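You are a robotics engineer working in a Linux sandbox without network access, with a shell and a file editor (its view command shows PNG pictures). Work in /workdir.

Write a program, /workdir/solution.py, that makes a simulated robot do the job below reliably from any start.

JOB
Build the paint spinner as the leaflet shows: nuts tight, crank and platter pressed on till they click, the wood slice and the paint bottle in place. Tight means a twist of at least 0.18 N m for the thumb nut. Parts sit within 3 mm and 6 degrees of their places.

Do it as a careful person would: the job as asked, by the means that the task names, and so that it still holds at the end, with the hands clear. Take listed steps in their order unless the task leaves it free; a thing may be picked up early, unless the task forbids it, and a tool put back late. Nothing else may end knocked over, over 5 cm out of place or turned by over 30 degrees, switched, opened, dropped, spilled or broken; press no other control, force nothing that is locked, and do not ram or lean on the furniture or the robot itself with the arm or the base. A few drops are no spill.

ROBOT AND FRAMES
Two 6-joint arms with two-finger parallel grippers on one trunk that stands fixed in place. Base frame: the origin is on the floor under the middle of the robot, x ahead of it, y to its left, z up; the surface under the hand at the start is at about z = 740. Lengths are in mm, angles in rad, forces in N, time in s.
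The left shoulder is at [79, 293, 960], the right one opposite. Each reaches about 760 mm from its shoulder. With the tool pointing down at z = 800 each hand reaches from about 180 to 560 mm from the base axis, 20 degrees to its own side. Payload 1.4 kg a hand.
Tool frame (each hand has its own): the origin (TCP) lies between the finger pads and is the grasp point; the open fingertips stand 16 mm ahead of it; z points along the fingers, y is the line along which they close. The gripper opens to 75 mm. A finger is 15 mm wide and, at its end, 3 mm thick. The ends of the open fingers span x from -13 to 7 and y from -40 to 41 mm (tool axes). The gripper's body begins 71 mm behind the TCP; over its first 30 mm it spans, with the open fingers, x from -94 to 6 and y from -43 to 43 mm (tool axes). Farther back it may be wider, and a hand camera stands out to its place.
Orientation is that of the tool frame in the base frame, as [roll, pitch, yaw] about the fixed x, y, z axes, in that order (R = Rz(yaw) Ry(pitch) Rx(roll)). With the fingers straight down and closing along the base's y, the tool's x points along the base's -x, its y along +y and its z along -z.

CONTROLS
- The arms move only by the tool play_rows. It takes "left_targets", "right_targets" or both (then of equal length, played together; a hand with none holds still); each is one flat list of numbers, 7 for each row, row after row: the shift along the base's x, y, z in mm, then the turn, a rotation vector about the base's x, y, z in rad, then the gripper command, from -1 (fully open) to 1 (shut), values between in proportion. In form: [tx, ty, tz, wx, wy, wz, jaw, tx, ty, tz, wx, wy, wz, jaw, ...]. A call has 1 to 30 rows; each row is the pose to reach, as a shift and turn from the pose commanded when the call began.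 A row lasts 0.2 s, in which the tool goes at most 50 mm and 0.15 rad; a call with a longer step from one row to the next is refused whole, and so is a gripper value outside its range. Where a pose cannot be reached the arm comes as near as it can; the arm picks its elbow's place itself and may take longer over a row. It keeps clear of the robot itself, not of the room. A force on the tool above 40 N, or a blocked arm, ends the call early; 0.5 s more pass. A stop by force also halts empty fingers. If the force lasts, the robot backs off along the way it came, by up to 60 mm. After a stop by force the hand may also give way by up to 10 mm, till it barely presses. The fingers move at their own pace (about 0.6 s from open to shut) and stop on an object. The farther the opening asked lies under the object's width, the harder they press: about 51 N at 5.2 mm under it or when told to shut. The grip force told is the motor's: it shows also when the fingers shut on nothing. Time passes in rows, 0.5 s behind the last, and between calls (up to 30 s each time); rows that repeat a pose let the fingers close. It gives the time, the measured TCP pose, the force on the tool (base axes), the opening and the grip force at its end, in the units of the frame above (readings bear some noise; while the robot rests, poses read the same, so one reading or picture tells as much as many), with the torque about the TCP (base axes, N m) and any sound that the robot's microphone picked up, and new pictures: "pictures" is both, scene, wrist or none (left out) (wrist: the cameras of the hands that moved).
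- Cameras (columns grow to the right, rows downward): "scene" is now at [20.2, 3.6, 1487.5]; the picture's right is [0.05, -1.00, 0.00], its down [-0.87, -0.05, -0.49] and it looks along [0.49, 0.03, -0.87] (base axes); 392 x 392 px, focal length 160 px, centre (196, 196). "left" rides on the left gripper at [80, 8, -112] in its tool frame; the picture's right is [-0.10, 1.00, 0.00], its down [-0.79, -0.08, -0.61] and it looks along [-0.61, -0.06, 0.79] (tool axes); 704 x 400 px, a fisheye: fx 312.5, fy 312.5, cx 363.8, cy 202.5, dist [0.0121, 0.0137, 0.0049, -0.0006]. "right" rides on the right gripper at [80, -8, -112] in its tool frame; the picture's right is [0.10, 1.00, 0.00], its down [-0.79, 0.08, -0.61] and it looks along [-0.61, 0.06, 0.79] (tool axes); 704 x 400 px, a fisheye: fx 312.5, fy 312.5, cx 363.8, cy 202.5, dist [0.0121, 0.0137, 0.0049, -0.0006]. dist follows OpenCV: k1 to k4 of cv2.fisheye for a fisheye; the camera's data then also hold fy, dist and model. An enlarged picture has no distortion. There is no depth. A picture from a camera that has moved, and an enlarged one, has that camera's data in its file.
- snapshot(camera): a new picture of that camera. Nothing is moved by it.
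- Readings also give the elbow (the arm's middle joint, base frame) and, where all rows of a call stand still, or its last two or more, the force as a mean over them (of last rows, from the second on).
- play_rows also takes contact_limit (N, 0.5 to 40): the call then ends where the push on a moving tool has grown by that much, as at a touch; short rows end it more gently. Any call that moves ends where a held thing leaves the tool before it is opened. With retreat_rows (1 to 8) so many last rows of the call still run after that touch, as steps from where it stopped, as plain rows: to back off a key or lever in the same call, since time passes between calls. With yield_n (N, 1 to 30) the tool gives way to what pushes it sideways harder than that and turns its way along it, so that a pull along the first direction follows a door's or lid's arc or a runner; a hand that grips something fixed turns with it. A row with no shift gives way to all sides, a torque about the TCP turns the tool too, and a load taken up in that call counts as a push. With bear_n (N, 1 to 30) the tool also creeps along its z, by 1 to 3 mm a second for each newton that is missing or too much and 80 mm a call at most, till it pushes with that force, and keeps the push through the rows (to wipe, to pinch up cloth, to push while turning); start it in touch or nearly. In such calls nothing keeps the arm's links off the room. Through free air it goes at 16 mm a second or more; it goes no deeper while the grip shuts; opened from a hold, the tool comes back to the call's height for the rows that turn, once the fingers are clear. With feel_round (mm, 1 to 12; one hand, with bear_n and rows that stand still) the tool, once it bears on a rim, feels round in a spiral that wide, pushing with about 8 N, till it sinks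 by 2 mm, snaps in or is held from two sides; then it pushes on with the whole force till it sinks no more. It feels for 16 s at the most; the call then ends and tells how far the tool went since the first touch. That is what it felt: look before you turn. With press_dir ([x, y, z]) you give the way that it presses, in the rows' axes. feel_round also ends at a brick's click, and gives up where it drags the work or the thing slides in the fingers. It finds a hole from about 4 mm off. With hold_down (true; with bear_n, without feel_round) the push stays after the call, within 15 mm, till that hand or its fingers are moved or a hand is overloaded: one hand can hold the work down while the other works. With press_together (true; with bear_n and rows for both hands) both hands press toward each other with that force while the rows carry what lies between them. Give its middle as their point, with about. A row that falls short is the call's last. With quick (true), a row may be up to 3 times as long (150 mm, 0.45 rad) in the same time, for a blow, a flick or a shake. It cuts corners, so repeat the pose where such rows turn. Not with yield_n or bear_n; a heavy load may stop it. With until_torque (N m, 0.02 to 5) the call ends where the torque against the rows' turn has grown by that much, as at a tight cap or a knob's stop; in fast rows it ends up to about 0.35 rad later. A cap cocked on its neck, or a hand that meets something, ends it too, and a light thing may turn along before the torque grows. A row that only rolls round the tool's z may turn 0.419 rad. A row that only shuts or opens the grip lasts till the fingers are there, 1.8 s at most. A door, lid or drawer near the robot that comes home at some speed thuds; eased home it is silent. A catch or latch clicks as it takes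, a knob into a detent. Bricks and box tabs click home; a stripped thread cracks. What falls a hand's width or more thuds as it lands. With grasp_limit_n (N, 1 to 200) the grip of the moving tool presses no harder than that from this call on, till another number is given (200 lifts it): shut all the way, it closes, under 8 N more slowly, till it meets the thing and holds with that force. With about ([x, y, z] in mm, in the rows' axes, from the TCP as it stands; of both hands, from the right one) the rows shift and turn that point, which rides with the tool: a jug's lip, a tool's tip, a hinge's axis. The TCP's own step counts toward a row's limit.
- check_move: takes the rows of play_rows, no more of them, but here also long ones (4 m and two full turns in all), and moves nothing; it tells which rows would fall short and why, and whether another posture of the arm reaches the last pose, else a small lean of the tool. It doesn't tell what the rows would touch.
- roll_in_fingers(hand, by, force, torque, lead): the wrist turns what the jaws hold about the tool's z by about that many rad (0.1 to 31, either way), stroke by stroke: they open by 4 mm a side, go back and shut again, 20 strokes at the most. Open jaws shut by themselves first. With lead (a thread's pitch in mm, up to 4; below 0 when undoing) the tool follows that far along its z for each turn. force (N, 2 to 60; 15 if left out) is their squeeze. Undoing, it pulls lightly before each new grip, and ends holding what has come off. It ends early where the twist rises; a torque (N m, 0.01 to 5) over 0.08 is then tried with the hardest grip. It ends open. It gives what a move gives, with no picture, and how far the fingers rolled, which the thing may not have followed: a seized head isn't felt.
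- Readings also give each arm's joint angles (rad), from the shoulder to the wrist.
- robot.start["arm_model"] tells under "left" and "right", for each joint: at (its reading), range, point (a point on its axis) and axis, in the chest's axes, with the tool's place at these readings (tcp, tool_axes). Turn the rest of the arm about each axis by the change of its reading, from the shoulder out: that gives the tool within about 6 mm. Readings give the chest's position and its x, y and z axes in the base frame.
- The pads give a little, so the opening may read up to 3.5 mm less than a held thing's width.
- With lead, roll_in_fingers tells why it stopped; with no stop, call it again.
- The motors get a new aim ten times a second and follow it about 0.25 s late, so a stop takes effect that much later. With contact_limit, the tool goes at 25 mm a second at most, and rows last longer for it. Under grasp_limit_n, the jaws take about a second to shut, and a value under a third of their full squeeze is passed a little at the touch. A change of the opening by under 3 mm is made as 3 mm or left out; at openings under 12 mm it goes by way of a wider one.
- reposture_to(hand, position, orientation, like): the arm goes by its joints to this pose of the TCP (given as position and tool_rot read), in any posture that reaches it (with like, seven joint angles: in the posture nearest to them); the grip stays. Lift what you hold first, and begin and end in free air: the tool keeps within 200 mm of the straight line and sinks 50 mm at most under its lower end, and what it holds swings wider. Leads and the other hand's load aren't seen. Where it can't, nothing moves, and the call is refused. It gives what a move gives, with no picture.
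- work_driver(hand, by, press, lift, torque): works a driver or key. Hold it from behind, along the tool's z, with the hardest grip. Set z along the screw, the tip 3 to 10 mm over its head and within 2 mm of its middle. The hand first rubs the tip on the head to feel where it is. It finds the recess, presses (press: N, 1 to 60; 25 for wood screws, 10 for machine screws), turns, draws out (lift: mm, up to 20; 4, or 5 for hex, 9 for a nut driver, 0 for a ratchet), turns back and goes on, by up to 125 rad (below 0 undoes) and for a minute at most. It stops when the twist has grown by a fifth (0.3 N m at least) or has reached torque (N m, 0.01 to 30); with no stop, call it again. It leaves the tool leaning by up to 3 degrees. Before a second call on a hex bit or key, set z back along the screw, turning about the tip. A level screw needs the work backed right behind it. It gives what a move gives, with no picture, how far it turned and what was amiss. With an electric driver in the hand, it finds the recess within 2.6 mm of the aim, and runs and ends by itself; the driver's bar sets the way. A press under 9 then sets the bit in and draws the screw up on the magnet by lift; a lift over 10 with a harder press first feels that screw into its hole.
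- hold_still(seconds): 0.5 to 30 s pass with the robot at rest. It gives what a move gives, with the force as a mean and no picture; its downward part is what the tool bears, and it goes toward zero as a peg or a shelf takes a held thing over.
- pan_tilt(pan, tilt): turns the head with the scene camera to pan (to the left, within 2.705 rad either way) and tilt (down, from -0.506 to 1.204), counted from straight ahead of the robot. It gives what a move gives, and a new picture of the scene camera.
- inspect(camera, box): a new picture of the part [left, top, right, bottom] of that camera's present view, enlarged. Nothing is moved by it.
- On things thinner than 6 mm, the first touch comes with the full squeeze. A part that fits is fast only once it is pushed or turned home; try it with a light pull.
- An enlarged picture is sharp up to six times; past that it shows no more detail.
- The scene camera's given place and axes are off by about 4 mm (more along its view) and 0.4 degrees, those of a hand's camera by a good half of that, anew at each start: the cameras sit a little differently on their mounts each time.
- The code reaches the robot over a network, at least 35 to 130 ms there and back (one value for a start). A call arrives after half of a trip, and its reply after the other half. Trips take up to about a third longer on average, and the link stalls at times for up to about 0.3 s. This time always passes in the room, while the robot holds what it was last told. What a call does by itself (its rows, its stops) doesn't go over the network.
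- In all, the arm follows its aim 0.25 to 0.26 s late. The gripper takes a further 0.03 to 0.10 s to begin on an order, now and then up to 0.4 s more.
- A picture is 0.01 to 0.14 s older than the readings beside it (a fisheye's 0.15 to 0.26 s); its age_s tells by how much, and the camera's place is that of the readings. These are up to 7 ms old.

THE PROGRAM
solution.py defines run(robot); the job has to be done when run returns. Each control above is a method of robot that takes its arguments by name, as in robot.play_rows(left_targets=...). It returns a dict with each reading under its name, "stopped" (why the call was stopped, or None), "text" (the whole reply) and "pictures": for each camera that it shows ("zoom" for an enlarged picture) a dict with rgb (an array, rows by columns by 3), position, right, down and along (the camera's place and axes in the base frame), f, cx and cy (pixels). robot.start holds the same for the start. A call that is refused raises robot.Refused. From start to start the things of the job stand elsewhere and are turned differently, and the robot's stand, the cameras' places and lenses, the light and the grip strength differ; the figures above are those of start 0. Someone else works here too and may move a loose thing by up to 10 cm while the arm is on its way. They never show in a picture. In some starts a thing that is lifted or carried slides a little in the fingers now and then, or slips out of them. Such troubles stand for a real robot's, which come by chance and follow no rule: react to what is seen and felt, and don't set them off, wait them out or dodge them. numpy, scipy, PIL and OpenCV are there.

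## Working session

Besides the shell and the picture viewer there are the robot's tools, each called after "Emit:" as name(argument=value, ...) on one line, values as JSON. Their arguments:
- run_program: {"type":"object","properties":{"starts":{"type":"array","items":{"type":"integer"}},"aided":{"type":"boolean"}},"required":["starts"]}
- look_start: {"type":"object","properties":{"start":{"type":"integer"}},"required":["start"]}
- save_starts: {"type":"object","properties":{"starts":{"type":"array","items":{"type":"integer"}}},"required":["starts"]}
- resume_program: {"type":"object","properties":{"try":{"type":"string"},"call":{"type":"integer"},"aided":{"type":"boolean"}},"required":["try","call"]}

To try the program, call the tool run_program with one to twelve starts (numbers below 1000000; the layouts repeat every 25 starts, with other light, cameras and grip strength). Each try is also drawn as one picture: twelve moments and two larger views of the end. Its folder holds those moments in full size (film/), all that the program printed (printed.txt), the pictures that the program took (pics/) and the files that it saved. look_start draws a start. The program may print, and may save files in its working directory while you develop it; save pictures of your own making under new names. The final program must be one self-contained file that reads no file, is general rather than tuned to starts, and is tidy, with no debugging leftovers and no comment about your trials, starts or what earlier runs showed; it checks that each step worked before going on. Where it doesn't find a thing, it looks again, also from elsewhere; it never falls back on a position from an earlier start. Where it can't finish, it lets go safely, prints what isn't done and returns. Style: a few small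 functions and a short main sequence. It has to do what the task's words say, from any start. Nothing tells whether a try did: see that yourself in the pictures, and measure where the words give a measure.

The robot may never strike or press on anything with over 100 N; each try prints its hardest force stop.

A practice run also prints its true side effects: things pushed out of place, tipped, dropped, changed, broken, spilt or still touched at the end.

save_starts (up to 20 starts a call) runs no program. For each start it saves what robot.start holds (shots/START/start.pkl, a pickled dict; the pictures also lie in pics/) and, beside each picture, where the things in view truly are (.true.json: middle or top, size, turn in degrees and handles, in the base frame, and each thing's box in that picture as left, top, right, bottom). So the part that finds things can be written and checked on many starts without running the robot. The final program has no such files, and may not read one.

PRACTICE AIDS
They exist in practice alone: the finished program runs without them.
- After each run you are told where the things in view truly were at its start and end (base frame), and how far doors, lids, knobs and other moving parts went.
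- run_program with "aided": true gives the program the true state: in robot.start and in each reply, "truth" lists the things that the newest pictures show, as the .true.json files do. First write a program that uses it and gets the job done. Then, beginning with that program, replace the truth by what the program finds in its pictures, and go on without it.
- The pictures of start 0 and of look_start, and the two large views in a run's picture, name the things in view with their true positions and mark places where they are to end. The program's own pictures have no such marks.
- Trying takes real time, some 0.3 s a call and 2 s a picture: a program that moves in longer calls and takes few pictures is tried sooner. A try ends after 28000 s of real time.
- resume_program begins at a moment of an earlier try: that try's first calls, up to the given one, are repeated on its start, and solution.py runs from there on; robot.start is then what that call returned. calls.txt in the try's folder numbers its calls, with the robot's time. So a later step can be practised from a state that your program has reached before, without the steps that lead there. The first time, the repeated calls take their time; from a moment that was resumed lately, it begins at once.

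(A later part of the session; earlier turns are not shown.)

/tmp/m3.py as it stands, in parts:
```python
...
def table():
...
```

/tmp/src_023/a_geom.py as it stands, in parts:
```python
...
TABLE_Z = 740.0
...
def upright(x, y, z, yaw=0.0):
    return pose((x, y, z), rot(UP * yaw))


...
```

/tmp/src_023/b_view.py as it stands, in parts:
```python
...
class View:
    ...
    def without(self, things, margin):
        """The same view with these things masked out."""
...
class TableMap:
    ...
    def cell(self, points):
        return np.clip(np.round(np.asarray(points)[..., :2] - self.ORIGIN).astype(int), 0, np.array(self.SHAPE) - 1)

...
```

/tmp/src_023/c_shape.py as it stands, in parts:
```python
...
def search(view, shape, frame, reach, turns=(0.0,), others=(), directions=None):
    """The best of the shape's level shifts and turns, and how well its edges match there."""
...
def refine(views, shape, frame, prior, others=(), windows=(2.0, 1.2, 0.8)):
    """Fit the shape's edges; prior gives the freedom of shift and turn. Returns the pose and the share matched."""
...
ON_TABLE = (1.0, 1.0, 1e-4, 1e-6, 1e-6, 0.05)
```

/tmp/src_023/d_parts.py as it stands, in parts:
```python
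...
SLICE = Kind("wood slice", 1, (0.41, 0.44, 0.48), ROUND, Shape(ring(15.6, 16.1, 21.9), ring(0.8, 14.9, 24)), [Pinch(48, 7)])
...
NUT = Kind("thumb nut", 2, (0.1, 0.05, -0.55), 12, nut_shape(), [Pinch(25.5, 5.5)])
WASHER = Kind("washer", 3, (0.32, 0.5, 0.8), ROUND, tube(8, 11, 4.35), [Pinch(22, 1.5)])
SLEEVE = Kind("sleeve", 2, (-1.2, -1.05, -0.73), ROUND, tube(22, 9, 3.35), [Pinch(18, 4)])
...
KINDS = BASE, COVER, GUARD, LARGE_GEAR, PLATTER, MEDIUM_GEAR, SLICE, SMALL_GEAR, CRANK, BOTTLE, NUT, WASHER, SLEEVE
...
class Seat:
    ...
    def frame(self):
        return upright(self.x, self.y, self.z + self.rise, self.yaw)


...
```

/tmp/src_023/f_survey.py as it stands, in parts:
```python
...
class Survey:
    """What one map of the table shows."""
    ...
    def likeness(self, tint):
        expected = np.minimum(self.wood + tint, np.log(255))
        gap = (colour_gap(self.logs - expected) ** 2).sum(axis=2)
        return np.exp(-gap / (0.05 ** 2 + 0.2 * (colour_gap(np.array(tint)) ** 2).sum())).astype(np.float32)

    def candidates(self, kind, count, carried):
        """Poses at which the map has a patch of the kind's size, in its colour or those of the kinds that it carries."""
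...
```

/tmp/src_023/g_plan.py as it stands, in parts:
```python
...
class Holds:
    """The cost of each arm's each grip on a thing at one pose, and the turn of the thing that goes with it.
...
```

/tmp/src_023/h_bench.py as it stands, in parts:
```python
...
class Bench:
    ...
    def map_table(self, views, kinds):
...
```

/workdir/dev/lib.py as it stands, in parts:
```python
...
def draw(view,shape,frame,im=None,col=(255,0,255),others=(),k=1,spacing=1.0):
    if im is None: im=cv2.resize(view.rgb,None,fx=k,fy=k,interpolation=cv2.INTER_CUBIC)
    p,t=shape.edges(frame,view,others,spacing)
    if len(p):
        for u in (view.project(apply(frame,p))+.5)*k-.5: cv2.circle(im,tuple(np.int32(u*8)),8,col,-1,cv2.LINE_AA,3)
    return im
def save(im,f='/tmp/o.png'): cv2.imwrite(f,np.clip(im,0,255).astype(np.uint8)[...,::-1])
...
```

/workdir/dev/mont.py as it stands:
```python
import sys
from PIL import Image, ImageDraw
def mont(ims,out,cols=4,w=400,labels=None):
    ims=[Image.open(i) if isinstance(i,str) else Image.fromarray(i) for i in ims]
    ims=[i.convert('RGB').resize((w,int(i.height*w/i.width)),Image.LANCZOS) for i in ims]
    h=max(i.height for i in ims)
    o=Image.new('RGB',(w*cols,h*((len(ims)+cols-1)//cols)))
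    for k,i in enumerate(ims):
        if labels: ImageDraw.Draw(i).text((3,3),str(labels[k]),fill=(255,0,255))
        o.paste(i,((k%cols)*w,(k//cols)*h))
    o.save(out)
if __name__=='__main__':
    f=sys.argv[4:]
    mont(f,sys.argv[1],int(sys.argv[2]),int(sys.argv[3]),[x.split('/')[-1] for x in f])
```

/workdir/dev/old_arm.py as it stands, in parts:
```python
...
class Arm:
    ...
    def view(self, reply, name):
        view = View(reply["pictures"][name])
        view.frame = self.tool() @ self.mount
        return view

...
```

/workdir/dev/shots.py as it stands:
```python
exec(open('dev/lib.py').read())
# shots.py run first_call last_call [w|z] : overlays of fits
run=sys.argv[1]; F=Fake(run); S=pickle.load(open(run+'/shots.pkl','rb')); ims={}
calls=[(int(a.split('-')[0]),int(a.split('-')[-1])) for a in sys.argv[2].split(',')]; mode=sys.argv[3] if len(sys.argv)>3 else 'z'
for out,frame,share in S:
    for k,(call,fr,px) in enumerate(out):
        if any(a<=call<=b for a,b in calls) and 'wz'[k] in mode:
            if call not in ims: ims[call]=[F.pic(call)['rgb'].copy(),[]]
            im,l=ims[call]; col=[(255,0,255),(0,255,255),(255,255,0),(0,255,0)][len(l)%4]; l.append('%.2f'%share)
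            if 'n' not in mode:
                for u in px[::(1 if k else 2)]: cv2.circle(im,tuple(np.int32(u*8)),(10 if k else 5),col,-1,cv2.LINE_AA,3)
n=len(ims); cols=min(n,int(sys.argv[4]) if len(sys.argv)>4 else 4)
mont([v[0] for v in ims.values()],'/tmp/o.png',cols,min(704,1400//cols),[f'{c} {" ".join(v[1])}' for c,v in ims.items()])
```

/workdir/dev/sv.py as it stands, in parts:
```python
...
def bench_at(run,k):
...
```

```bash
cd /workdir; python3 dev/shots.py runs/023_start163 773,777-781,786,790,796,808,827,832,850 z 4; cp /tmp/o.png /tmp/o1.png; python3 dev/shots.py runs/023_start163 781,786,790,796,808,827,832,850 zn 4; cp /tmp/o.png /tmp/o2.png; ls runs/023_start157/pics | tail -20
```

```text
246_zoom.json
246_zoom.png
247_zoom.json
247_zoom.png
248_zoom.json
248_zoom.png
249_zoom.json
249_zoom.png
250_zoom.json
250_zoom.png
251_zoom.json
251_zoom.png
252_zoom.json
252_zoom.png
253_zoom.json
253_zoom.png
254_zoom.json
254_zoom.png
255_zoom.json
255_zoom.png
```

View /tmp/o2.png

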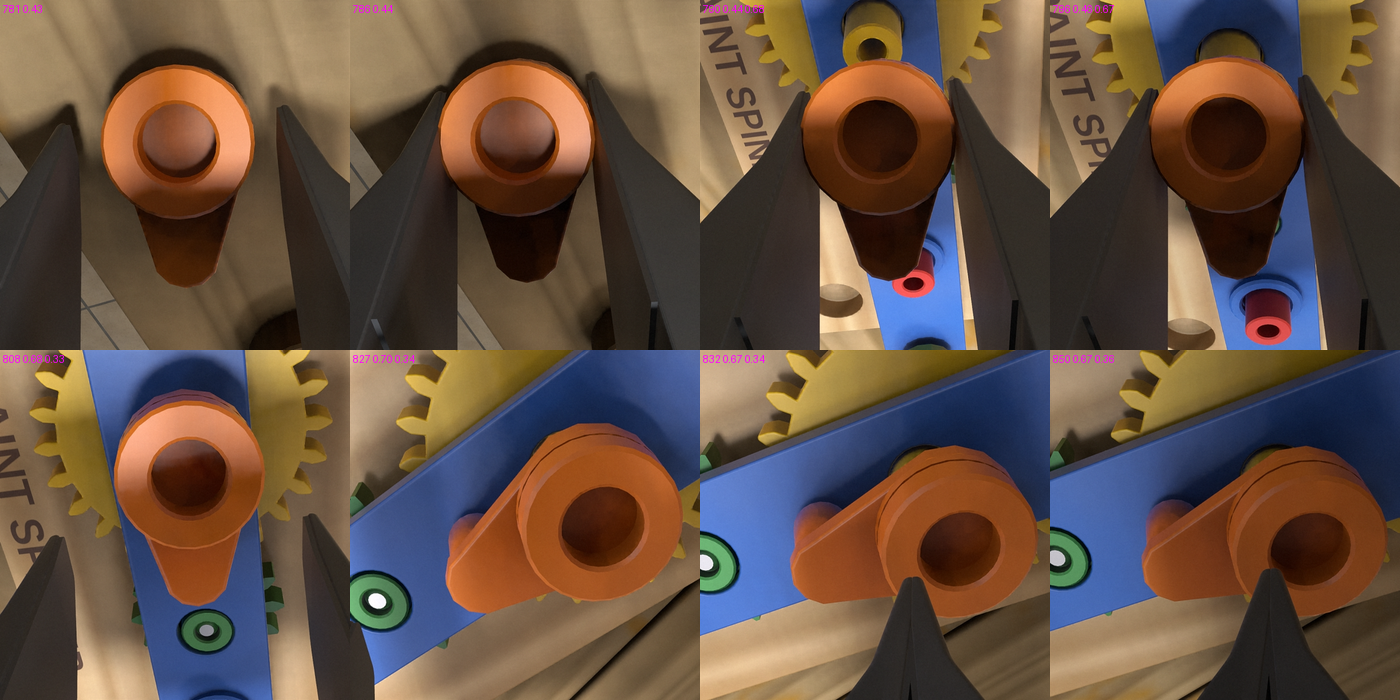

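View /workdir/runs/023_start157/film.png

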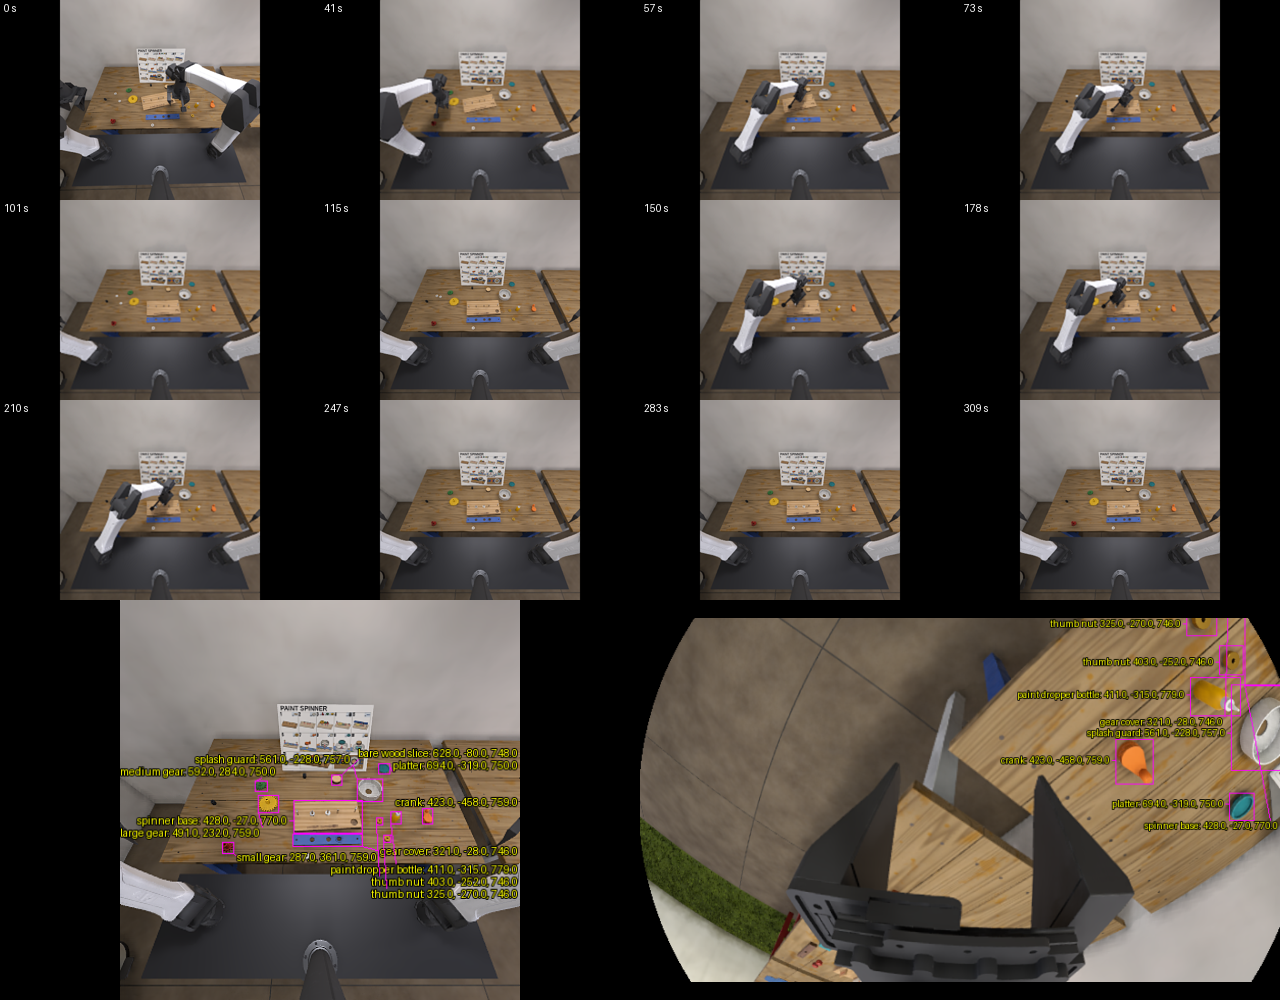

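```bash
cd /workdir; cat dev/lib.py | head -60; cat dev/sv.py; cat dev/build.sh; cat dev/replay.py | head -50
```

```text
import sys,pickle,glob,time
sys.path.insert(0,'/workdir/dev')
for _f in sorted(glob.glob('/workdir/dev/src/*.py')): exec(compile(open(_f).read(),_f,'exec'))
from mont import mont
from replay import Fake
np.set_printoptions(precision=2,suppress=True,linewidth=170)
def grid_pic(view,T,ua,va,ur,vr,s=4,w=0,step=10):
    """rectify on the plane of frame T spanned by axes ua (right), va (down)"""
    U,V=np.meshgrid(np.arange(ur[0],ur[1],np.sign(ur[1]-ur[0])/s),np.arange(vr[0],vr[1],np.sign(vr[1]-vr[0])/s))
    P=np.full(U.shape+(3,),float(w)); P[...,ua]=U; P[...,va]=V
    im=view.sample(view.rgb,view.project(apply(T,P))).copy()
    for k in range(int(min(ur))//step*step,int(max(ur))+1,step):
        c=int(abs(k-ur[0])*s); im[:,c:c+1]=im[:,c:c+1]*.6+(np.array([100,0,0]) if k==0 else np.array([0,100,100])); cv2.putText(im,str(k),(c+1,10),0,.3,(255,255,0))
    for k in range(int(min(vr))//step*step,int(max(vr))+1,step):
        c=int(abs(k-vr[0])*s); im[c:c+1]=im[c:c+1]*.6+(np.array([100,0,0]) if k==0 else np.array([0,100,100])); cv2.putText(im,str(k),(1,c+10),0,.3,(255,255,0))
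    return im
def draw(view,shape,frame,im=None,col=(255,0,255),others=(),k=1,spacing=1.0):
    if im is None: im=cv2.resize(view.rgb,None,fx=k,fy=k,interpolation=cv2.INTER_CUBIC)
    p,t=shape.edges(frame,view,others,spacing)
    if len(p):
        for u in (view.project(apply(frame,p))+.5)*k-.5: cv2.circle(im,tuple(np.int32(u*8)),8,col,-1,cv2.LINE_AA,3)
    return im
def save(im,f='/tmp/o.png'): cv2.imwrite(f,np.clip(im,0,255).astype(np.uint8)[...,::-1])
def tiles_of(F):
    out=[]
    for i,e in enumerate(F.log):
        if e[0]=='inspect' and e[1]['camera']=='scene': out.append(View(F.pic(i)))
        elif out: break
    return out
def note(*a): pass
class LOGGED: log=[0]
def shot(*a): pass
def checkpoint(*a): pass
exec(open('dev/lib.py').read())
def surveys(F):
    R=[]
    for i,e in enumerate(F.log):
        if e[0]=='pan_tilt': R.append([])
        if e[0]=='inspect' and e[1]['camera']=='scene': R[-1].append(i)
    return R
def bench_at(run,k):
    F=Fake(run); R=surveys(F); C=pickle.load(open(run+'/ckpt.pkl','rb')); c=[c for c in C if c['call']<R[k][0]]
    B=Bench.__new__(Bench); B.scene_error=C[0]['scene_error']; B.mounted=[]; B.base=Thing(BASE,np.eye(4),BASE.shape); B.things=[]
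    steps=B.steps=leaflet_steps()
    if c:
        c=c[-1]; n=c['done']+(k==-1 and 'is built' in open(run+'/printed.txt').read())
        for s,y,r in zip(steps[:n],c['yaws'],c['rises']): s.yaw,s.rise=y,r; B.count_in(None,s); s.tried=True
    return B,[View(F.pic(i)) for i in R[k]]
#!/bin/sh
cd /workdir; cat dev/src/*.py "$@" dev/devlog.py > solution.py; python3 -c "import solution"; python3 -m pyflakes solution.py 2>/dev/null | head
import pickle, glob, numpy as np, cv2
class Refused(Exception): pass
class Fake:
    Refused=Refused
    def __init__(s,run):
        s.run=run; s.log,s.notes=pickle.load(open(run+'/log.pkl','rb')); s.i=0; s.files={}
        F={c:sorted(glob.glob(f'{run}/pics/*_{c}.png'),key=lambda f:int(f.split('/')[-1].split('_')[0])) for c in('scene','left','right','zoom')}
        for i,e in enumerate(s.log):
            for c in e[2].get('pictures',{}): s.files[i,c]=F[c].pop(0) if F[c] else None
        s.start=s.reply(0)
    def file(s,i): return [f for (j,c),f in s.files.items() if j==i][0]
    def pic(s,i): return list(s.reply(i)['pictures'].values())[0]
    def reply(s,i):
        r=dict(s.log[i][2]); r['pictures']={c:dict(p,rgb=cv2.imread(s.files[i,c])[...,::-1].copy()) for c,p in r.get('pictures',{}).items()}
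        return r
    def __getattr__(s,name):
        def call(**k):
            s.i+=1
            if s.i>=len(s.log): raise SystemExit('end of log')
            if s.log[s.i][0]!=name: raise SystemExit(f'diverged at {s.i}: {name} vs {s.log[s.i][0]}')
            if 'refused' in s.log[s.i][2]: raise Refused(s.log[s.i][2]['refused'])
            return s.reply(s.i)
        return call
```

```bash
cd /workdir; cat > /tmp/m.py <<'E'
exec(open('dev/sv.py').read())
B,V=bench_at(sys.argv[1],int(sys.argv[2]))
B.map_table(V,KINDS[1:])
im=np.clip(B.table.rgb,0,255).astype(np.uint8).copy()
im[~B.top]//=2
for t in B.things:
    if t.kind: draw(B.table.view,t.shape,t.frame,im,spacing=4)
    print(t.kind and t.kind.name,t.frame[:2,3])
save(im[::-1,::-1])
E
python3 /tmp/m.py runs/023_start157 3
```

```text
base [424.49 -30.76]
cover [317.23 -31.75]
splash guard [ 557.   -231.83]
large gear [486.96 228.8 ]
platter [ 688.87 -322.36]
medium gear [588.67 280.37]
wood slice [623.85 -83.14]
small gear [283.84 357.54]
crank [ 408.1  -460.93]
paint bottle [ 407.48 -319.12]
thumb nut [ 321.36 -273.46]
thumb nut [ 399.59 -255.66]
sleeve [486.98 471.87]
sleeve [642.78  73.19]
None [799.16 -38.32]
```

View /tmp/o.png

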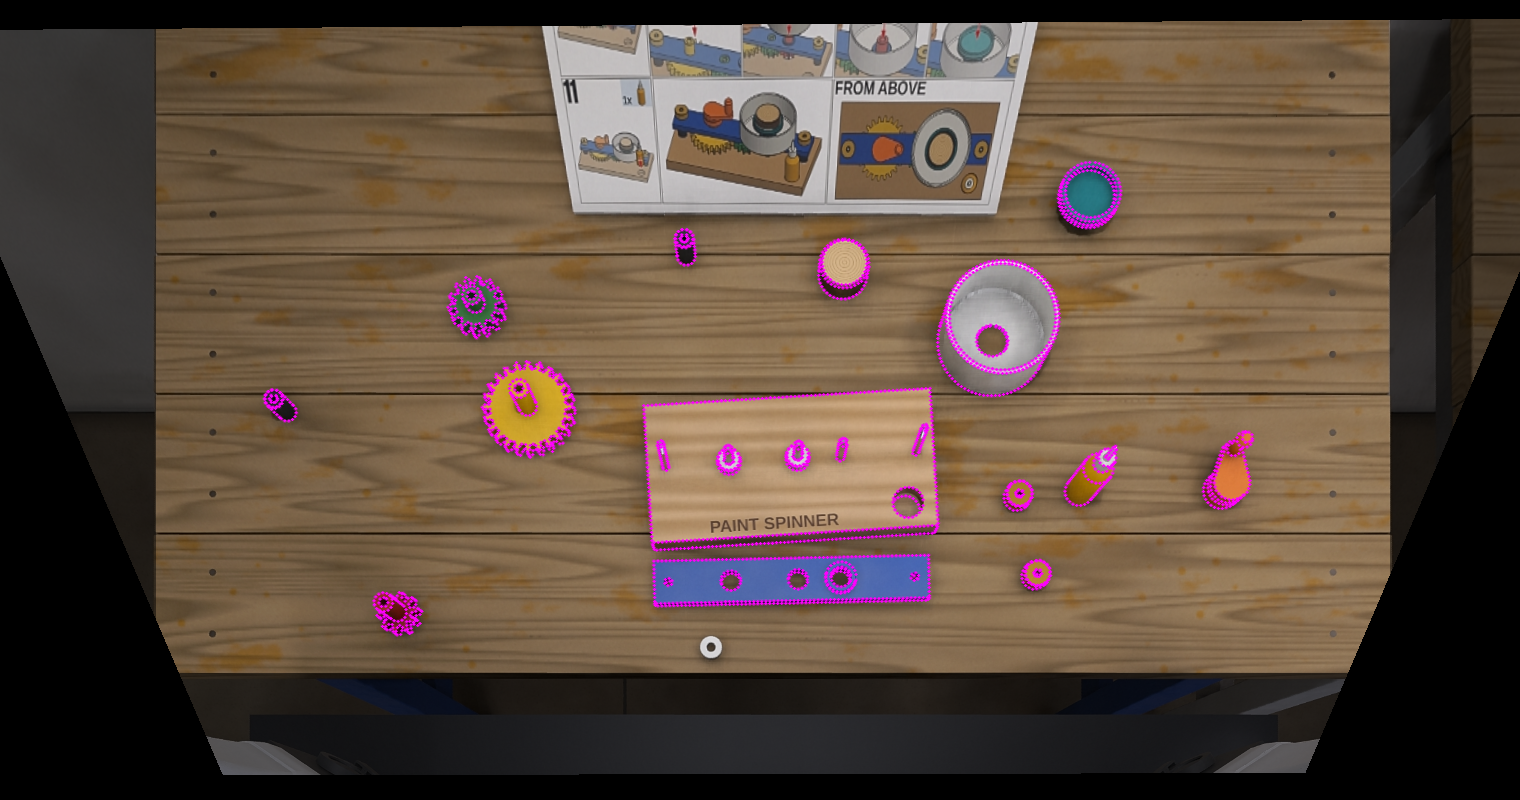

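```bash
cd /workdir; cat > /tmp/m2.py <<'E'
exec(open('dev/sv.py').read())
B,V=bench_at(sys.argv[1],int(sys.argv[2]))
B.map_table(V,KINDS[1:])
S=Survey(B.table)
k=WASHER
like=S.likeness(k.tint)
c=B.table.cell([252,49]); print(like[c[0]-12:c[0]+13:3,c[1]-12:c[1]+13:3]); print((S.logs-S.wood)[c[0]+8,c[1]], B.table.rgb[c[0]+8,c[1]], np.exp(S.wood[c[0],c[1]])-10)
S.unclaimed&=B.table.view.without(B.things,2).free>0
for f,col in S.candidates(k,13,()):
    sc,fr=search(B.table.view,k.shape,f,9,[0.],directions=S.directions); fr,sh=refine([B.table.view],k.shape,fr,ON_TABLE)
    print(f[:2,3],'%.2f %.2f %.2f'%(col,sc,sh))
fr=upright(252,49,TABLE_Z)
sc,fr=search(B.table.view,k.shape,fr,9,[0.],directions=S.directions); fr,sh=refine([B.table.view],k.shape,fr,ON_TABLE); print(fr[:2,3],sc,sh)
E
python3 /tmp/m2.py runs/023_start157 3
```

```text
[[0.   0.   0.   0.   0.   0.   0.   0.   0.  ]
 [0.   0.   0.81 0.89 0.83 0.95 0.14 0.   0.01]
 [0.01 0.95 0.77 0.76 0.77 0.76 0.8  0.15 0.01]
 [0.04 0.8  0.78 0.14 0.   0.91 0.78 0.94 0.01]
 [0.14 0.77 0.93 0.   0.   0.02 0.78 0.82 0.01]
 [0.07 0.78 0.8  0.01 0.   0.56 0.78 0.88 0.02]
 [0.01 0.95 0.77 0.81 0.92 0.75 0.76 0.59 0.01]
 [0.   0.02 0.93 0.76 0.76 0.79 0.81 0.   0.  ]
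 [0.   0.01 0.01 0.06 0.16 0.03 0.01 0.01 0.01]]
[0.49 0.67 0.96] [214. 213. 216.] [127.78 103.76  76.58]
[251.46  46.68] 0.50 0.90 0.69
[248.48  61.58] 0.09 0.28 0.50
[236.56  49.66] 0.08 0.32 0.51
[250.4   48.01] 0.8895977099275629 0.6895344933259517
```

```bash
cd /workdir; cat > /tmp/m2.py <<'E'
exec(open('dev/sv.py').read())
B,V=bench_at(sys.argv[1],int(sys.argv[2]))
oc=Survey.candidates
def cand(self,kind,count,carried):
    c=B.table.cell([250,48]); print(kind.name,count,self.unclaimed[c[0],c[1]],self.top[c[0],c[1]])
    for f,col in oc(self,kind,count,carried):
        if kind is WASHER: print(f[:2,3],col)
        yield f,col
Survey.candidates=cand
B.map_table(V,KINDS[1:])
E
python3 /tmp/m2.py runs/023_start157 3
```

```text
base 13 True True
cover 4 True True
splash guard 4 True True
large gear 4 True True
platter 4 True True
medium gear 4 True True
wood slice 4 True True
small gear 4 True True
crank 4 True True
paint bottle 13 True True
thumb nut 14 True True
washer 13 True True
[856.34  28.8 ] 0.60186565
[ 859.32 -105.28] 0.58352566
[ 692.45 -227.45] 0.5713199
[692.45  -9.93] 0.5657455
[695.43   7.95] 0.54944146
[ 859.32 -188.72] 0.5445919
[728.21 -66.55] 0.5403008
[695.43 174.81] 0.5279121
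[ 859.32 -263.21] 0.52059317
[859.32  46.68] 0.50895053
[692.45 -27.81] 0.5083183
[ 856.34 -141.04] 0.50737804
[713.31 -63.57] 0.5070472
sleeve 14 True True
```

```bash
cd /workdir; for f in runs/*/notes.txt; do awk -v f=$f '/CARRY/{c=$0} /TEXT.*left the tool/{print f, c; getline; for(i=0;i<8;i++){getline; if($0 ~ /CARRY|SETBACK/){print "      ->", $0; break}}}' $f; done | cut -c1-170; grep -c CARRY runs/*/notes.txt | awk -F: '{s+=$2} END{print s}'; ls runs | wc -l
```

```text
runs/018_start103/notes.txt  297 CARRY medium gear left 20.00 True [560.5 171.1] [432.4 -18.2] 3.74
      ->  332 CARRY medium gear left 12.00 True [561.7 173.4] [432.3 -18.3] 4.00
runs/019_start14/notes.txt  116 CARRY large gear left 0.00 True [428.4 562.7] [420.9  18.6] 1.59
      ->  146 CARRY large gear left 10.00 True [431.4 564.1] [420.9  18.2] 1.93
runs/019_start2/notes.txt   13 CARRY cover left 0.00 False [358.5 108.3] [460. 510.] 8.33
      ->   47 CARRY cover left 10.00 False [359.7 107.4] [460. 540.] 9.13
runs/020_start139/notes.txt   41 CARRY base left 10.00 False [491.3  94.4] [441.3  74.4] 1.40
      ->   75 CARRY washer left 0.00 True [316.9 122.7] [428.9  19.1] 1.75
runs/020_start139/notes.txt  777 CARRY crank left 42.00 False [646.2  45.2] [ 500. -120.] 10.72
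      ->  808 CARRY crank right 10.00 True [ 495.9 -114. ] [427.8  21.1] 1.98
runs/020_start139/notes.txt 1178 CARRY paint bottle left 12.00 True [311.  -55.6] [488.2 189. ] 3.40
      -> 1215 SETBACK no paint bottle is to be seen
runs/023_start163/notes.txt  713 CARRY crank right 0.00 False [ 322.2 -305.8] [280. -60.] 8.16
      ->  743 CARRY crank right 0.00 False [ 288.5 -273.5] [280. -60.] 7.96
661
60
```

```bash
cd /workdir; s=173; grep -n "SEATED\|SETBACK\|CARRY\|survey\|TEXT" runs/023_start$s/notes.txt | cut -c1-200 | head -50
```

```text
4:  13 CARRY cover left 0.00 False [306.6 185.7] [500. 450.] 8.98
21:  40 CARRY base left 10.00 False [521.9 171.1] [381.9 191.1] 1.59
40:  81 survey 18 [377.6 193.9] 5.88
42:  82 CARRY washer left 0.00 True [395.7 331.4] [317.2 192.7] 1.61
67: 112  SEATED washer [-0.4  0.2 -0. ] 0.59 0.87 0.62
69: 113 CARRY washer left 0.00 True [391.3 494.7] [382.8 199.7] 1.66
102: 150  SEATED washer [-0.3 -0.3  0.5] 0.45 0.09 0.67
104: 151 CARRY washer left 0.00 True [532.  299.3] [424.7 204. ] 1.74
129: 181  SEATED washer [-0.4  0.1 -0.3] 0.74 0.46 0.65
131: 182 CARRY large gear left 30.00 True [622.2 459.9] [316.7 192.9] 6.33
156: 212  SEATED large gear [0.5 0.  0.3] 0.47 0.12 0.69
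158: 213 CARRY medium gear left 0.00 True [461.6 371.4] [382.8 199.6] 1.41
185: 245  SEATED medium gear [-0.4 -0.   0.4] 0.27 -0.03 0.57
187: 246 CARRY small gear left 0.00 True [362.8 577.5] [425.2 204.1] 1.40
212: 276  SEATED small gear [ 0.   0.3 -1.2] 0.17 -0.00 0.61
214: 277 CARRY sleeve left 0.00 False [379.2 383.8] [420. 360.] 17.66
230: 302 CARRY sleeve left 0.00 False [418.7 360.4] [420. 360.] 17.56
247: 328 CARRY sleeve left 0.00 False [419.6 358.8] [420. 360.] 17.56
263: 353 CARRY sleeve left 0.00 False [419.6 359.2] [420. 360.] 17.56
281: 380 SETBACK the sleeve does not come within reach of its seat
283: 394 survey 12 [377.6 193.7] 6.02
284: 394 CARRY sleeve left 0.00 False [419.4 359.2] [420. 360.] 17.56
300: 419 CARRY sleeve left 0.00 False [419.4 359.6] [420. 360.] 17.56
317: 445 CARRY sleeve left 0.00 False [419.8 359.8] [420. 360.] 17.56
333: 470 CARRY sleeve left 0.00 False [420.1 359.6] [420. 360.] 17.55
349: 495 SETBACK the sleeve does not come within reach of its seat
351: 509 survey 12 [377.6 193.7] 6.03
352: 509 CARRY sleeve left 0.00 False [419.6 360.1] [420. 360.] 17.56
368: 534 CARRY sleeve left 0.00 False [419.6 358.2] [420. 360.] 17.56
384: 559 CARRY sleeve left 0.00 False [418.7 359.6] [420. 360.] 17.56
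401: 585 CARRY sleeve left 0.00 False [420.8 360. ] [420. 360.] 17.56
417: 610 SETBACK the sleeve does not come within reach of its seat
419: 624 survey 12 [377.6 193.7] 6.03
420: 624 CARRY sleeve left 0.00 False [420.6 359.2] [420. 360.] 17.56
436: 649 CARRY sleeve left 0.00 False [420.2 359.1] [420. 360.] 17.56
452: 674 CARRY sleeve left 0.00 False [420.4 359.1] [420. 360.] 17.56
468: 699 CARRY sleeve left 0.00 False [419.8 360.2] [420. 360.] 17.56
484: 724 SETBACK the sleeve does not come within reach of its seat
486: 738 survey 12 [377.6 193.7] 6.03
487: 738 CARRY sleeve left 0.00 False [419.9 359.9] [420. 360.] 17.56
503: 763 CARRY sleeve left 0.00 False [420.5 360. ] [420. 360.] 17.56
519: 788 CARRY sleeve left 0.00 False [420.8 358.2] [420. 360.] 17.56
535: 813 CARRY sleeve left 0.00 False [420.4 358.7] [420. 360.] 17.56
551: 838 SETBACK the sleeve does not come within reach of its seat
553: 852 survey 12 [377.6 193.7] 6.04
554: 852 CARRY sleeve left 0.00 False [420.6 358.1] [420. 360.] 17.56
570: 877 CARRY sleeve left 0.00 False [419.9 359.1] [420. 360.] 17.56
586: 902 CARRY sleeve left 0.00 False [419.9 359.5] [420. 360.] 17.56
602: 927 CARRY sleeve left 0.00 False [421.4 359.1] [420. 360.] 17.56
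618: 952 SETBACK the sleeve does not come within reach of its seat
```

```bash
cd /workdir; cat dev/t_plan.py; cat > /tmp/m3.py <<'E'
exec(open('dev/lib.py').read())
class A(Arm):
    def __init__(s,side): s.side=side; s.slip=np.zeros(3); s.twist=np.zeros(6); s.misses=Counter()
arms=[A('left'),A('right')]
print('     ',' '.join('%4d'%y for y in range(0,520,40)))
for x in range(220,420,15):
    row=[]
    for y in range(0,520,40):
        c=[]
        for kind,z,entry in ((SLEEVE,18,43),(NUT,53,7),(SLICE,70,5)):
            H=Holds(arms,kind,upright(x,y,740+z),[],entry+15,0.25); c.append(H.costs.min())
        row.append(max(c))
    print(x,' ',' '.join('%4.1f'%min(c,99) for c in row))
E
python3 /tmp/m3.py
```

```text
exec(open('dev/lib.py').read())
import json,os
SLIP=os.environ.get('SLIP','0')
NAMES={'spinner base':'base','thick washer':'washer','spacer sleeve':'sleeve','gear cover':'cover','bare wood slice':'wood slice','paint dropper bottle':'paint bottle'}
def load(seed):
    n=seed%25; rng=np.random.default_rng(seed)
    T=[]
    for f in glob.glob(f'shots/{n}/pics/*.true.json'):
        for t in json.load(open(f))['things']:
            if not any(t['centre']==u['centre'] for u in T): T.append(t)
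    B=Bench.__new__(Bench); B.things=[]; B.steps=leaflet_steps()
    for t in T:
        k=[k for k in KINDS if k.name==NAMES.get(t['name'],t['name'])][0]
        B.things.append(Thing(k,upright(*t['centre'][:2],TABLE_Z,t['yaw']*DEG)@pose((-11*(k is CRANK),0,0)),k.shape))
    B.arms=[]
    for sd in SHOULDER:
        sl=rng.normal(-3,13) if SLIP=='r' else float(SLIP)
        a=Arm.__new__(Arm); a.side=sd; a.misses=Counter(); a.slip=np.array([sl,0,0.]); a.twist=np.r_[0,0,0,sl/240,0,0]; B.arms.append(a)
    B.base=[t for t in B.things if t.kind is BASE][0]
    st=pickle.load(open(f'shots/{n}/start.pkl','rb')); B.table=TableMap([View(st['pictures']['scene'])])
    S=Survey(B.table); w=S.wooden()[:,300:1200].mean(axis=1); edge=np.flatnonzero(w>0.3)[0]
    edge=min(edge,min(apply(t.frame,t.shape.hull)[:,0].min() for t in B.things)-110)
    B.top=np.zeros(B.table.SHAPE,bool); B.top[int(edge):650,200:1320]=True; B.edge=edge+100
    if seed>=25:
        pool=[f for L in pickle.load(open('/tmp/allT.pkl','rb')) for k,f in L if k>1]
        B.things=[t for t in B.things if t.kind in (BASE,COVER)]
        for k in KINDS[2:]:
            for _ in range(k.count):
                while True:
                    f=pool[rng.integers(len(pool))]; f=upright(*(f[:2,3]+rng.normal(0,8,2)),TABLE_Z,rng.uniform(-np.pi,np.pi))
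                    if room_at(B.table,B.top,B.things,k.shape,f[None])[0]>20: break
                B.things.append(Thing(k,f,k.shape))
    return B
def show(B,im,col):
    for t in B.things:
        for l in t.shape.layers: cv2.polylines(im,[np.int32(B.table.cell(apply(t.frame,l.hull[:len(l.hull)//2]))[:,::-1])],True,col,2)
def tilt(c): return round(np.arccos(-c.grip[2,2])/DEG)
def tell(c): return f'{c.arm and c.arm.side[0]}{c.arm and tilt(c)}'+(f'({c.cost:.0f})' if c.cost>14 else '')
def nm(t): return t.kind.name.split()[-1][:3]
def where(t): return '@%d,%d,%d,r%d'%(*t.frame[:2,3],yaw_of(t.frame)/DEG,min(np.linalg.norm(t.frame[:2,3]-s[:2]) for s in SHOULDER.values()))
if __name__=='__main__':
  ims=[]
  for n in map(int,sys.argv[1:]):
    t0=time.time(); B=load(n); out=[f'{n} slips {B.arms[0].slip[0]:.0f},{B.arms[1].slip[0]:.0f}:']; im=np.dstack([B.top*60]*3).astype(np.uint8); show(B,im,(255,255,255))
    steps=B.steps; site=plan_site(B)
    if site is not B.base.frame:
        ko=[Thing(None,f,BASE.shape) for f in sweep(B.base.frame,site)]
        for t in in_the_way(B,site):
            c=plan_aside(B,t,site,ko); out.append(f'aside-{nm(t)}:{tell(c)}')
            if np.isfinite(c.cost): t.frame=c.end
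        c=Holds(B.arms,BASE,B.base.frame,B.things).carry_to(Holds(B.arms,BASE,site,B.others(B.base)))
        out.append(f'base:{tell(c)}'); B.base.frame=site
        show(B,im,(0,255,0))
    for t in B.loose():
        if walled_in(B,t):
            built=Thing(None,B.base.frame,assembly(steps)); c=plan_aside(B,t,built.frame,[built]); out.append(f'EARLY-{nm(t)}:{tell(c)}')
            if np.isfinite(c.cost): t.frame=c.end
    for s in steps:
        w=''
        for k in range(5):
            c=[(plan_carry(B,t,s),t) for t in B.things if t.kind is s.kind]
            if not c: w='?'; break
            c,t=min(c,key=lambda e:e[0].cost)
            if b:=blocker_of(B,t):
                c=plan_aside(B,b,B.base.frame,[Thing(None,t.frame,Shape(ring(0,1,120)))]); w+=f'BLOCK-{nm(b)}:'
                if np.isfinite(c.cost): t=b
            w+=tell(c)
            if not np.isfinite(c.cost): w+=where(t)
            if c.to_seat or not np.isfinite(c.cost): B.things.remove(t); break
            t.frame=c.end; w+='>'; cv2.polylines(im,[cv2.convexHull(np.int32(B.table.cell(apply(t.frame,t.shape.hull))[:,::-1]))],True,(255,0,0),2)
        B.base.shape=Shape(*B.base.shape.layers,*(l.moved(s.frame()) for l in s.kind.shape.layers))
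        if os.environ.get('ALL') or '(' in w or 'BL' in w or w.count('>')>1: out.append(nm(s)+':'+w)
    print(*out,f'[{time.time()-t0:.0f}s]',flush=True); ims.append(im[::-1,::-1][150:,150:-150])
  mont(ims,f'/tmp/o{sys.argv[1]}.png',3,600,sys.argv[1:])
         0   40   80  120  160  200  240  280  320  360  400  440  480
220    2.8  2.8  2.8  2.8  2.8  2.8  2.8  2.8  2.8  2.8  2.8  0.7  0.4
235    1.1  1.1  1.1  1.1  1.1  1.1  1.1  1.2  1.2  1.1  0.9  0.5  0.4
250    0.4  0.4  0.4  0.4  0.4  0.5  0.5  0.6  0.6  0.5  0.5  0.4  0.4
265    0.4  0.4  0.4  0.4  0.4  0.4  0.4  0.5  0.5  0.4  0.4  0.4  0.4
280    0.4  0.4  0.4  0.4  0.4  0.4  0.4  0.4  0.4  0.4  0.4  0.4  0.4
295    0.4  0.4  0.4  0.4  0.4  0.4  0.4  0.4  0.4  0.4  0.4  0.4  0.4
310    0.4  0.4  0.4  0.4  0.4  0.4  0.4  0.4  0.4  0.4  0.4  0.4  0.4
325    0.4  0.4  0.4  0.4  0.4  0.4  0.4  0.4  0.4  0.4  0.4  0.4  0.4
340    0.4  0.4  0.4  0.4  0.4  0.4  0.4  0.4  0.4  0.4  0.4  0.4  0.4
355    0.5  0.4  0.4  0.4  0.4  0.4  0.4  0.4  0.4  0.4  0.4  0.4  0.4
370    0.7  0.4  0.4  0.4  0.4  0.4  0.4  0.4  0.4  0.4  0.4  0.4  0.4
385    0.8  0.5  0.4  0.4  0.4  0.4  0.4  0.4  0.4  0.4  0.4  0.4  0.4
400    0.9  0.6  0.4  0.4  0.4  0.4  0.4  0.4  0.4  0.4  0.4  0.4  0.4
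415    1.2  0.8  0.5  0.4  0.4  0.4  0.4  0.4  0.4  0.4  0.4  0.4  0.4
```

```bash
cd /workdir; s=170; grep -n "SEATED\|SETBACK\|CARRY\|survey\|TEXT\|WORK" runs/023_start$s/notes.txt | cut -c1-170 | sed -n '1,3p;19,70p'
```

```text
4:  13 CARRY cover right 0.00 False [347.1  57.6] [280.  30.] 7.70
21:  40 CARRY base left 10.00 False [477.6 145.5] [437.6 185.5] 1.42
39:  82 survey 18 [432.1 185. ] -99.04
277: 351  SEATED sleeve [ 0.4 -0.2 -0.7] 0.20 0.19 0.69
279: 352 CARRY cover left 0.00 True [278.2  28. ] [436.9 184.3] 1.94
304: 382  SEATED cover [-0.2 -0.5 -0. ] 0.82 0.11 0.50
306: 383 CARRY thumb nut right 10.00 False [ 533.3 -316.3] [320. -30.] 7.22
323: 411 CARRY thumb nut left 0.00 True [317.6 -32.5] [456.  304.2] 1.26
348: 444  SEATED thumb nut [-0.4  0.4  5.9] 1.27 -0.49 0.76
350: 445 WORK thumb nut left 0.00 0.82
353: 449  SEATED thumb nut [-0.1  0.5  5.8] 0.97 -0.22 0.72
365: 469  SEATED thumb nut [-0.3  0.   4.7] 1.00 -3.57 0.67
377: 488  SEATED thumb nut [-0.3  0.1  3.6] 1.18 -15.33 0.68
389: 506  SEATED thumb nut [-0.4  0.   2.3] 1.18 -14.76 0.69
401: 525  SEATED thumb nut [-0.2  0.2  1.4] 1.30 -14.49 0.71
413: 547  SEATED thumb nut [-0.3  0.3  0.2] 1.19 -14.74 0.68
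422: 560   TEXT stopped in row 5 (left hand): the torque grew by the amount asked; the commanded pose is now the measured one
432: 571  SEATED thumb nut [-0.2  0.2 -0.2] 1.32 4.24 0.67
434: 573 CARRY thumb nut right 20.00 True [ 426.4 -278.6] [417.8  66. ] 4.02
459: 604  SEATED thumb nut [0.4 0.9 6.7] 1.35 -5.13 0.70
461: 607 WORK thumb nut left 0.00 1.00
464: 611  SEATED thumb nut [0.2 0.5 6.8] 1.39 5.29 0.76
477: 633  SEATED thumb nut [0.2 0.4 6.3] 1.37 9.88 0.70
490: 654  SEATED thumb nut [0.3 0.5 5.6] 1.53 -14.65 0.71
502: 674  SEATED thumb nut [0.3 0.4 4.8] 1.61 -14.11 0.71
514: 694  SEATED thumb nut [0.3 0.5 3.8] 1.62 -14.00 0.72
526: 713  SEATED thumb nut [0.3 0.5 2.9] 1.66 -16.44 0.71
532: 722   TEXT stopped in row 5 (left hand): the torque grew by the amount asked; the commanded pose is now the measured one
541: 732  SEATED thumb nut [0.3 0.4 2.3] 1.60 -9.62 0.69
544: 735   TEXT stopped in row 3 (left hand): the torque grew by the amount asked; the commanded pose is now the measured one
553: 745  SEATED thumb nut [0.2 0.4 2. ] 1.42 -9.52 0.70
556: 748   TEXT stopped in row 3 (left hand): the torque grew by the amount asked; the commanded pose is now the measured one
565: 758  SEATED thumb nut [0.3 0.4 2.1] 1.31 -5.18 0.69
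570: 763   TEXT stopped in row 2 (left hand): the torque grew by the amount asked; the commanded pose is now the measured one
579: 773  SEATED thumb nut [0.3 0.3 2.2] 1.26 -2.19 0.67
583: 777   TEXT stopped in row 3 (left hand): the torque grew by the amount asked; the commanded pose is now the measured one
592: 787  SEATED thumb nut [0.4 0.2 2.4] 1.18 -1.47 0.68
595: 790   TEXT stopped in row 3 (left hand): the torque grew by the amount asked; the commanded pose is now the measured one
604: 800  SEATED thumb nut [0.4 0.1 2.5] 1.15 -1.63 0.68
608: 804   TEXT stopped in row 4 (left hand): the torque grew by the amount asked; the commanded pose is now the measured one
617: 814  SEATED thumb nut [0.3 0.3 2.4] 1.31 -3.35 0.68
621: 818   TEXT stopped in row 4 (left hand): the torque grew by the amount asked; the commanded pose is now the measured one
630: 828  SEATED thumb nut [ 0.7 -0.   2.4] 1.16 -0.86 0.66
636: 834   TEXT stopped in row 4 (left hand): the torque grew by the amount asked; the commanded pose is now the measured one
645: 844  SEATED thumb nut [0.9 0.1 2.9] 1.18 -1.34 0.66
649: 848   TEXT stopped in row 4 (left hand): the torque grew by the amount asked; the commanded pose is now the measured one
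656: 855 SETBACK the thumb nut does not come tight
658: 869 survey 7 [476.5 188.9] -118.78
659: 869 WORK thumb nut left 0.00 0.98
662: 873  SEATED thumb nut [0.  0.6 0.6] 1.15 2.93 0.74
667: 878   TEXT stopped in row 2 (left hand): the torque grew by the amount asked; the commanded pose is now the measured one
676: 888  SEATED thumb nut [0.  0.3 0.4] 0.81 -2.63 0.69
678: 890 CARRY crank right 0.00 False [ 375.2 -203.6] [340. -60.] 7.95
694: 917 CARRY crank left 10.00 True [339.  -60.4] [517.7 238. ] 2.27
722: 954  SEATED crank [-0.4  0.6  2.6] 1.74 -1.31 0.61
```

```bash
cd /workdir; for f in runs/02[03]*/notes.txt; do awk -v f=$f '/WORK thumb/{printf "\n%s %s: ", substr(f,6,12), $5} /SEATED thumb/{s=$0; sub(/.*\[/,"",s); sub(/\].*/,"",s); n=split(s,a," "); printf "%s ", a[3]} /stroked True/{printf "T "} /stroked False/{printf "."}' $f; done | cut -c1-200
```

```text
6.3 
020_start126 left: 5.8 ...4.6 ...3.7 ...2.7 ...1.5 ...0.3 .T -0.2 6.4 
020_start126 right: 5.8 ...4.6 ...3.7 ...2.7 ...1.8 ...0.4 .T 0.2 5.7 
020_start127 left: 5.7 ...4.7 ...3.8 ...3. ...1.7 ...0.7 .T 0.1 6.4 
020_start127 left: 6.5 ...5.7 ...4.8 ...3.8 ...2.7 ...1.6 .T 1.2 5.8 
020_start129 left: 5.6 ...4.7 ...3.6 ...2.3 ...1.3 ...0.1 T -0.3 6.1 
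020_start129 right: 6.3 ...5.8 ...4.8 ...3.9 ...2.9 ...1.8 T 1.4 7.2 
020_start130 left: 5.7 ...5.1 ...3.9 ...3. ...1.6 ...0.7 T -0.1 6.9 
020_start130 right: 6.1 ...4.9 ...3.9 ...2.8 ...1.5 ...0.6 T 0.1 5.5 
020_start136 left: 5.4 ...4.1 ...3.1 ...2. ...0.7 ...-0.4 T -0.6 5.3 
020_start136 right: 6.3 ...5.7 ...4.8 ...3.8 ...2.5 ...1.5 T 1.3 6.1 
020_start139 right: 5.5 ...4.7 ...4. ...3. ...2. ...1. .T 0.5 6.1 
020_start139 left: 5.6 ...4.6 ...3.5 ...2.5 ...1.1 ...0.3 .T -0.4 6. 
020_start147 right: 5.9 ...5.1 ...4.1 ...2.8 ...1.8 ...0.5 T -0. 5.6 
020_start147 right: 5.7 ...5.1 ...4.2 ...3.1 ...1.8 ...0.6 .T 0.2 5.6 
020_start149 left: 5.7 ...4.6 ...3.5 ...2.3 ...0.9 ...-0.1 T -0.4 4.7 4.8 12.7 7.6 4.3 13.3 1.3 5.2 
023_start158 left: 5.6 ...4.5 ...3.3 ...2.4 ...1.1 ...0.1 .T -0.5 6.2 
023_start158 right: 6. ...5.1 ...3.9 ...2.8 ...1.4 ...0.3 .T -0.1 6.2 
023_start163 left: 5.8 ...4.7 ...3.7 ...2.7 ...1.5 ...0.4 T -0.2 6.4 
023_start163 right: 5.9 ...5.2 ...4.4 ...3.3 ...2.5 ...1.3 .T 0.9 5.5 
023_start166 left: 5.3 ...4.2 ...3.2 ...2.1 ...0.8 ...-0.6 T -0.8 6.2 
023_start166 right: 6.1 ...5.7 ...5.1 ...4. ...3.1 ...1.9 T 1.5 5.6 
023_start167 left: 
023_start167 left: 
023_start167 left: 
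023_start167 left: 
023_start167 left: 
023_start167 left: 
023_start167 left: 5.6 
023_start168 left: 
023_start168 left: 
023_start168 left: 
023_start168 left: 
023_start168 left: 
023_start168 left: 
023_start168 left: 6.1 
023_start169 left: 5.7 ...4.8 ...3.7 ...2.6 ...1.4 ...0.4 T -0.1 5.7 
023_start169 right: 5.6 ...4.2 ...3.1 ...2. ...0.8 ...-0.2 T -0.5 5.9 
023_start170 left: 5.8 ...4.7 ...3.6 ...2.3 ...1.4 ...0.2 .T -0.2 6.7 
023_start170 left: 6.8 ...6.3 ...5.6 ...4.8 ...3.8 ...2.9 .T 2.3 T 2. T 2.1 T 2.2 T 2.4 T 2.5 T 2.4 T 2.4 T 2.9 T 
023_start170 left: 0.6 T 0.4 5.2 
023_start171 left: 5. ...4.1 ...2.8 ...1.8 ...0.7 ...-0.6 T -0.9 5.7 
023_start171 right: 6.3 ...5.7 ...5. ...4.1 ...2.9 ...2. T 1.6 T 1.4 5. 
023_start174 left: 5.7 ...4.8 ...4. ...2.5 ...1.6 ...0.2 .T -0.1 5.7 
023_start174 right: 5.7 ...5. ...4.2 ...3.2 ...2.2 ...1.3 T 0.8 
```

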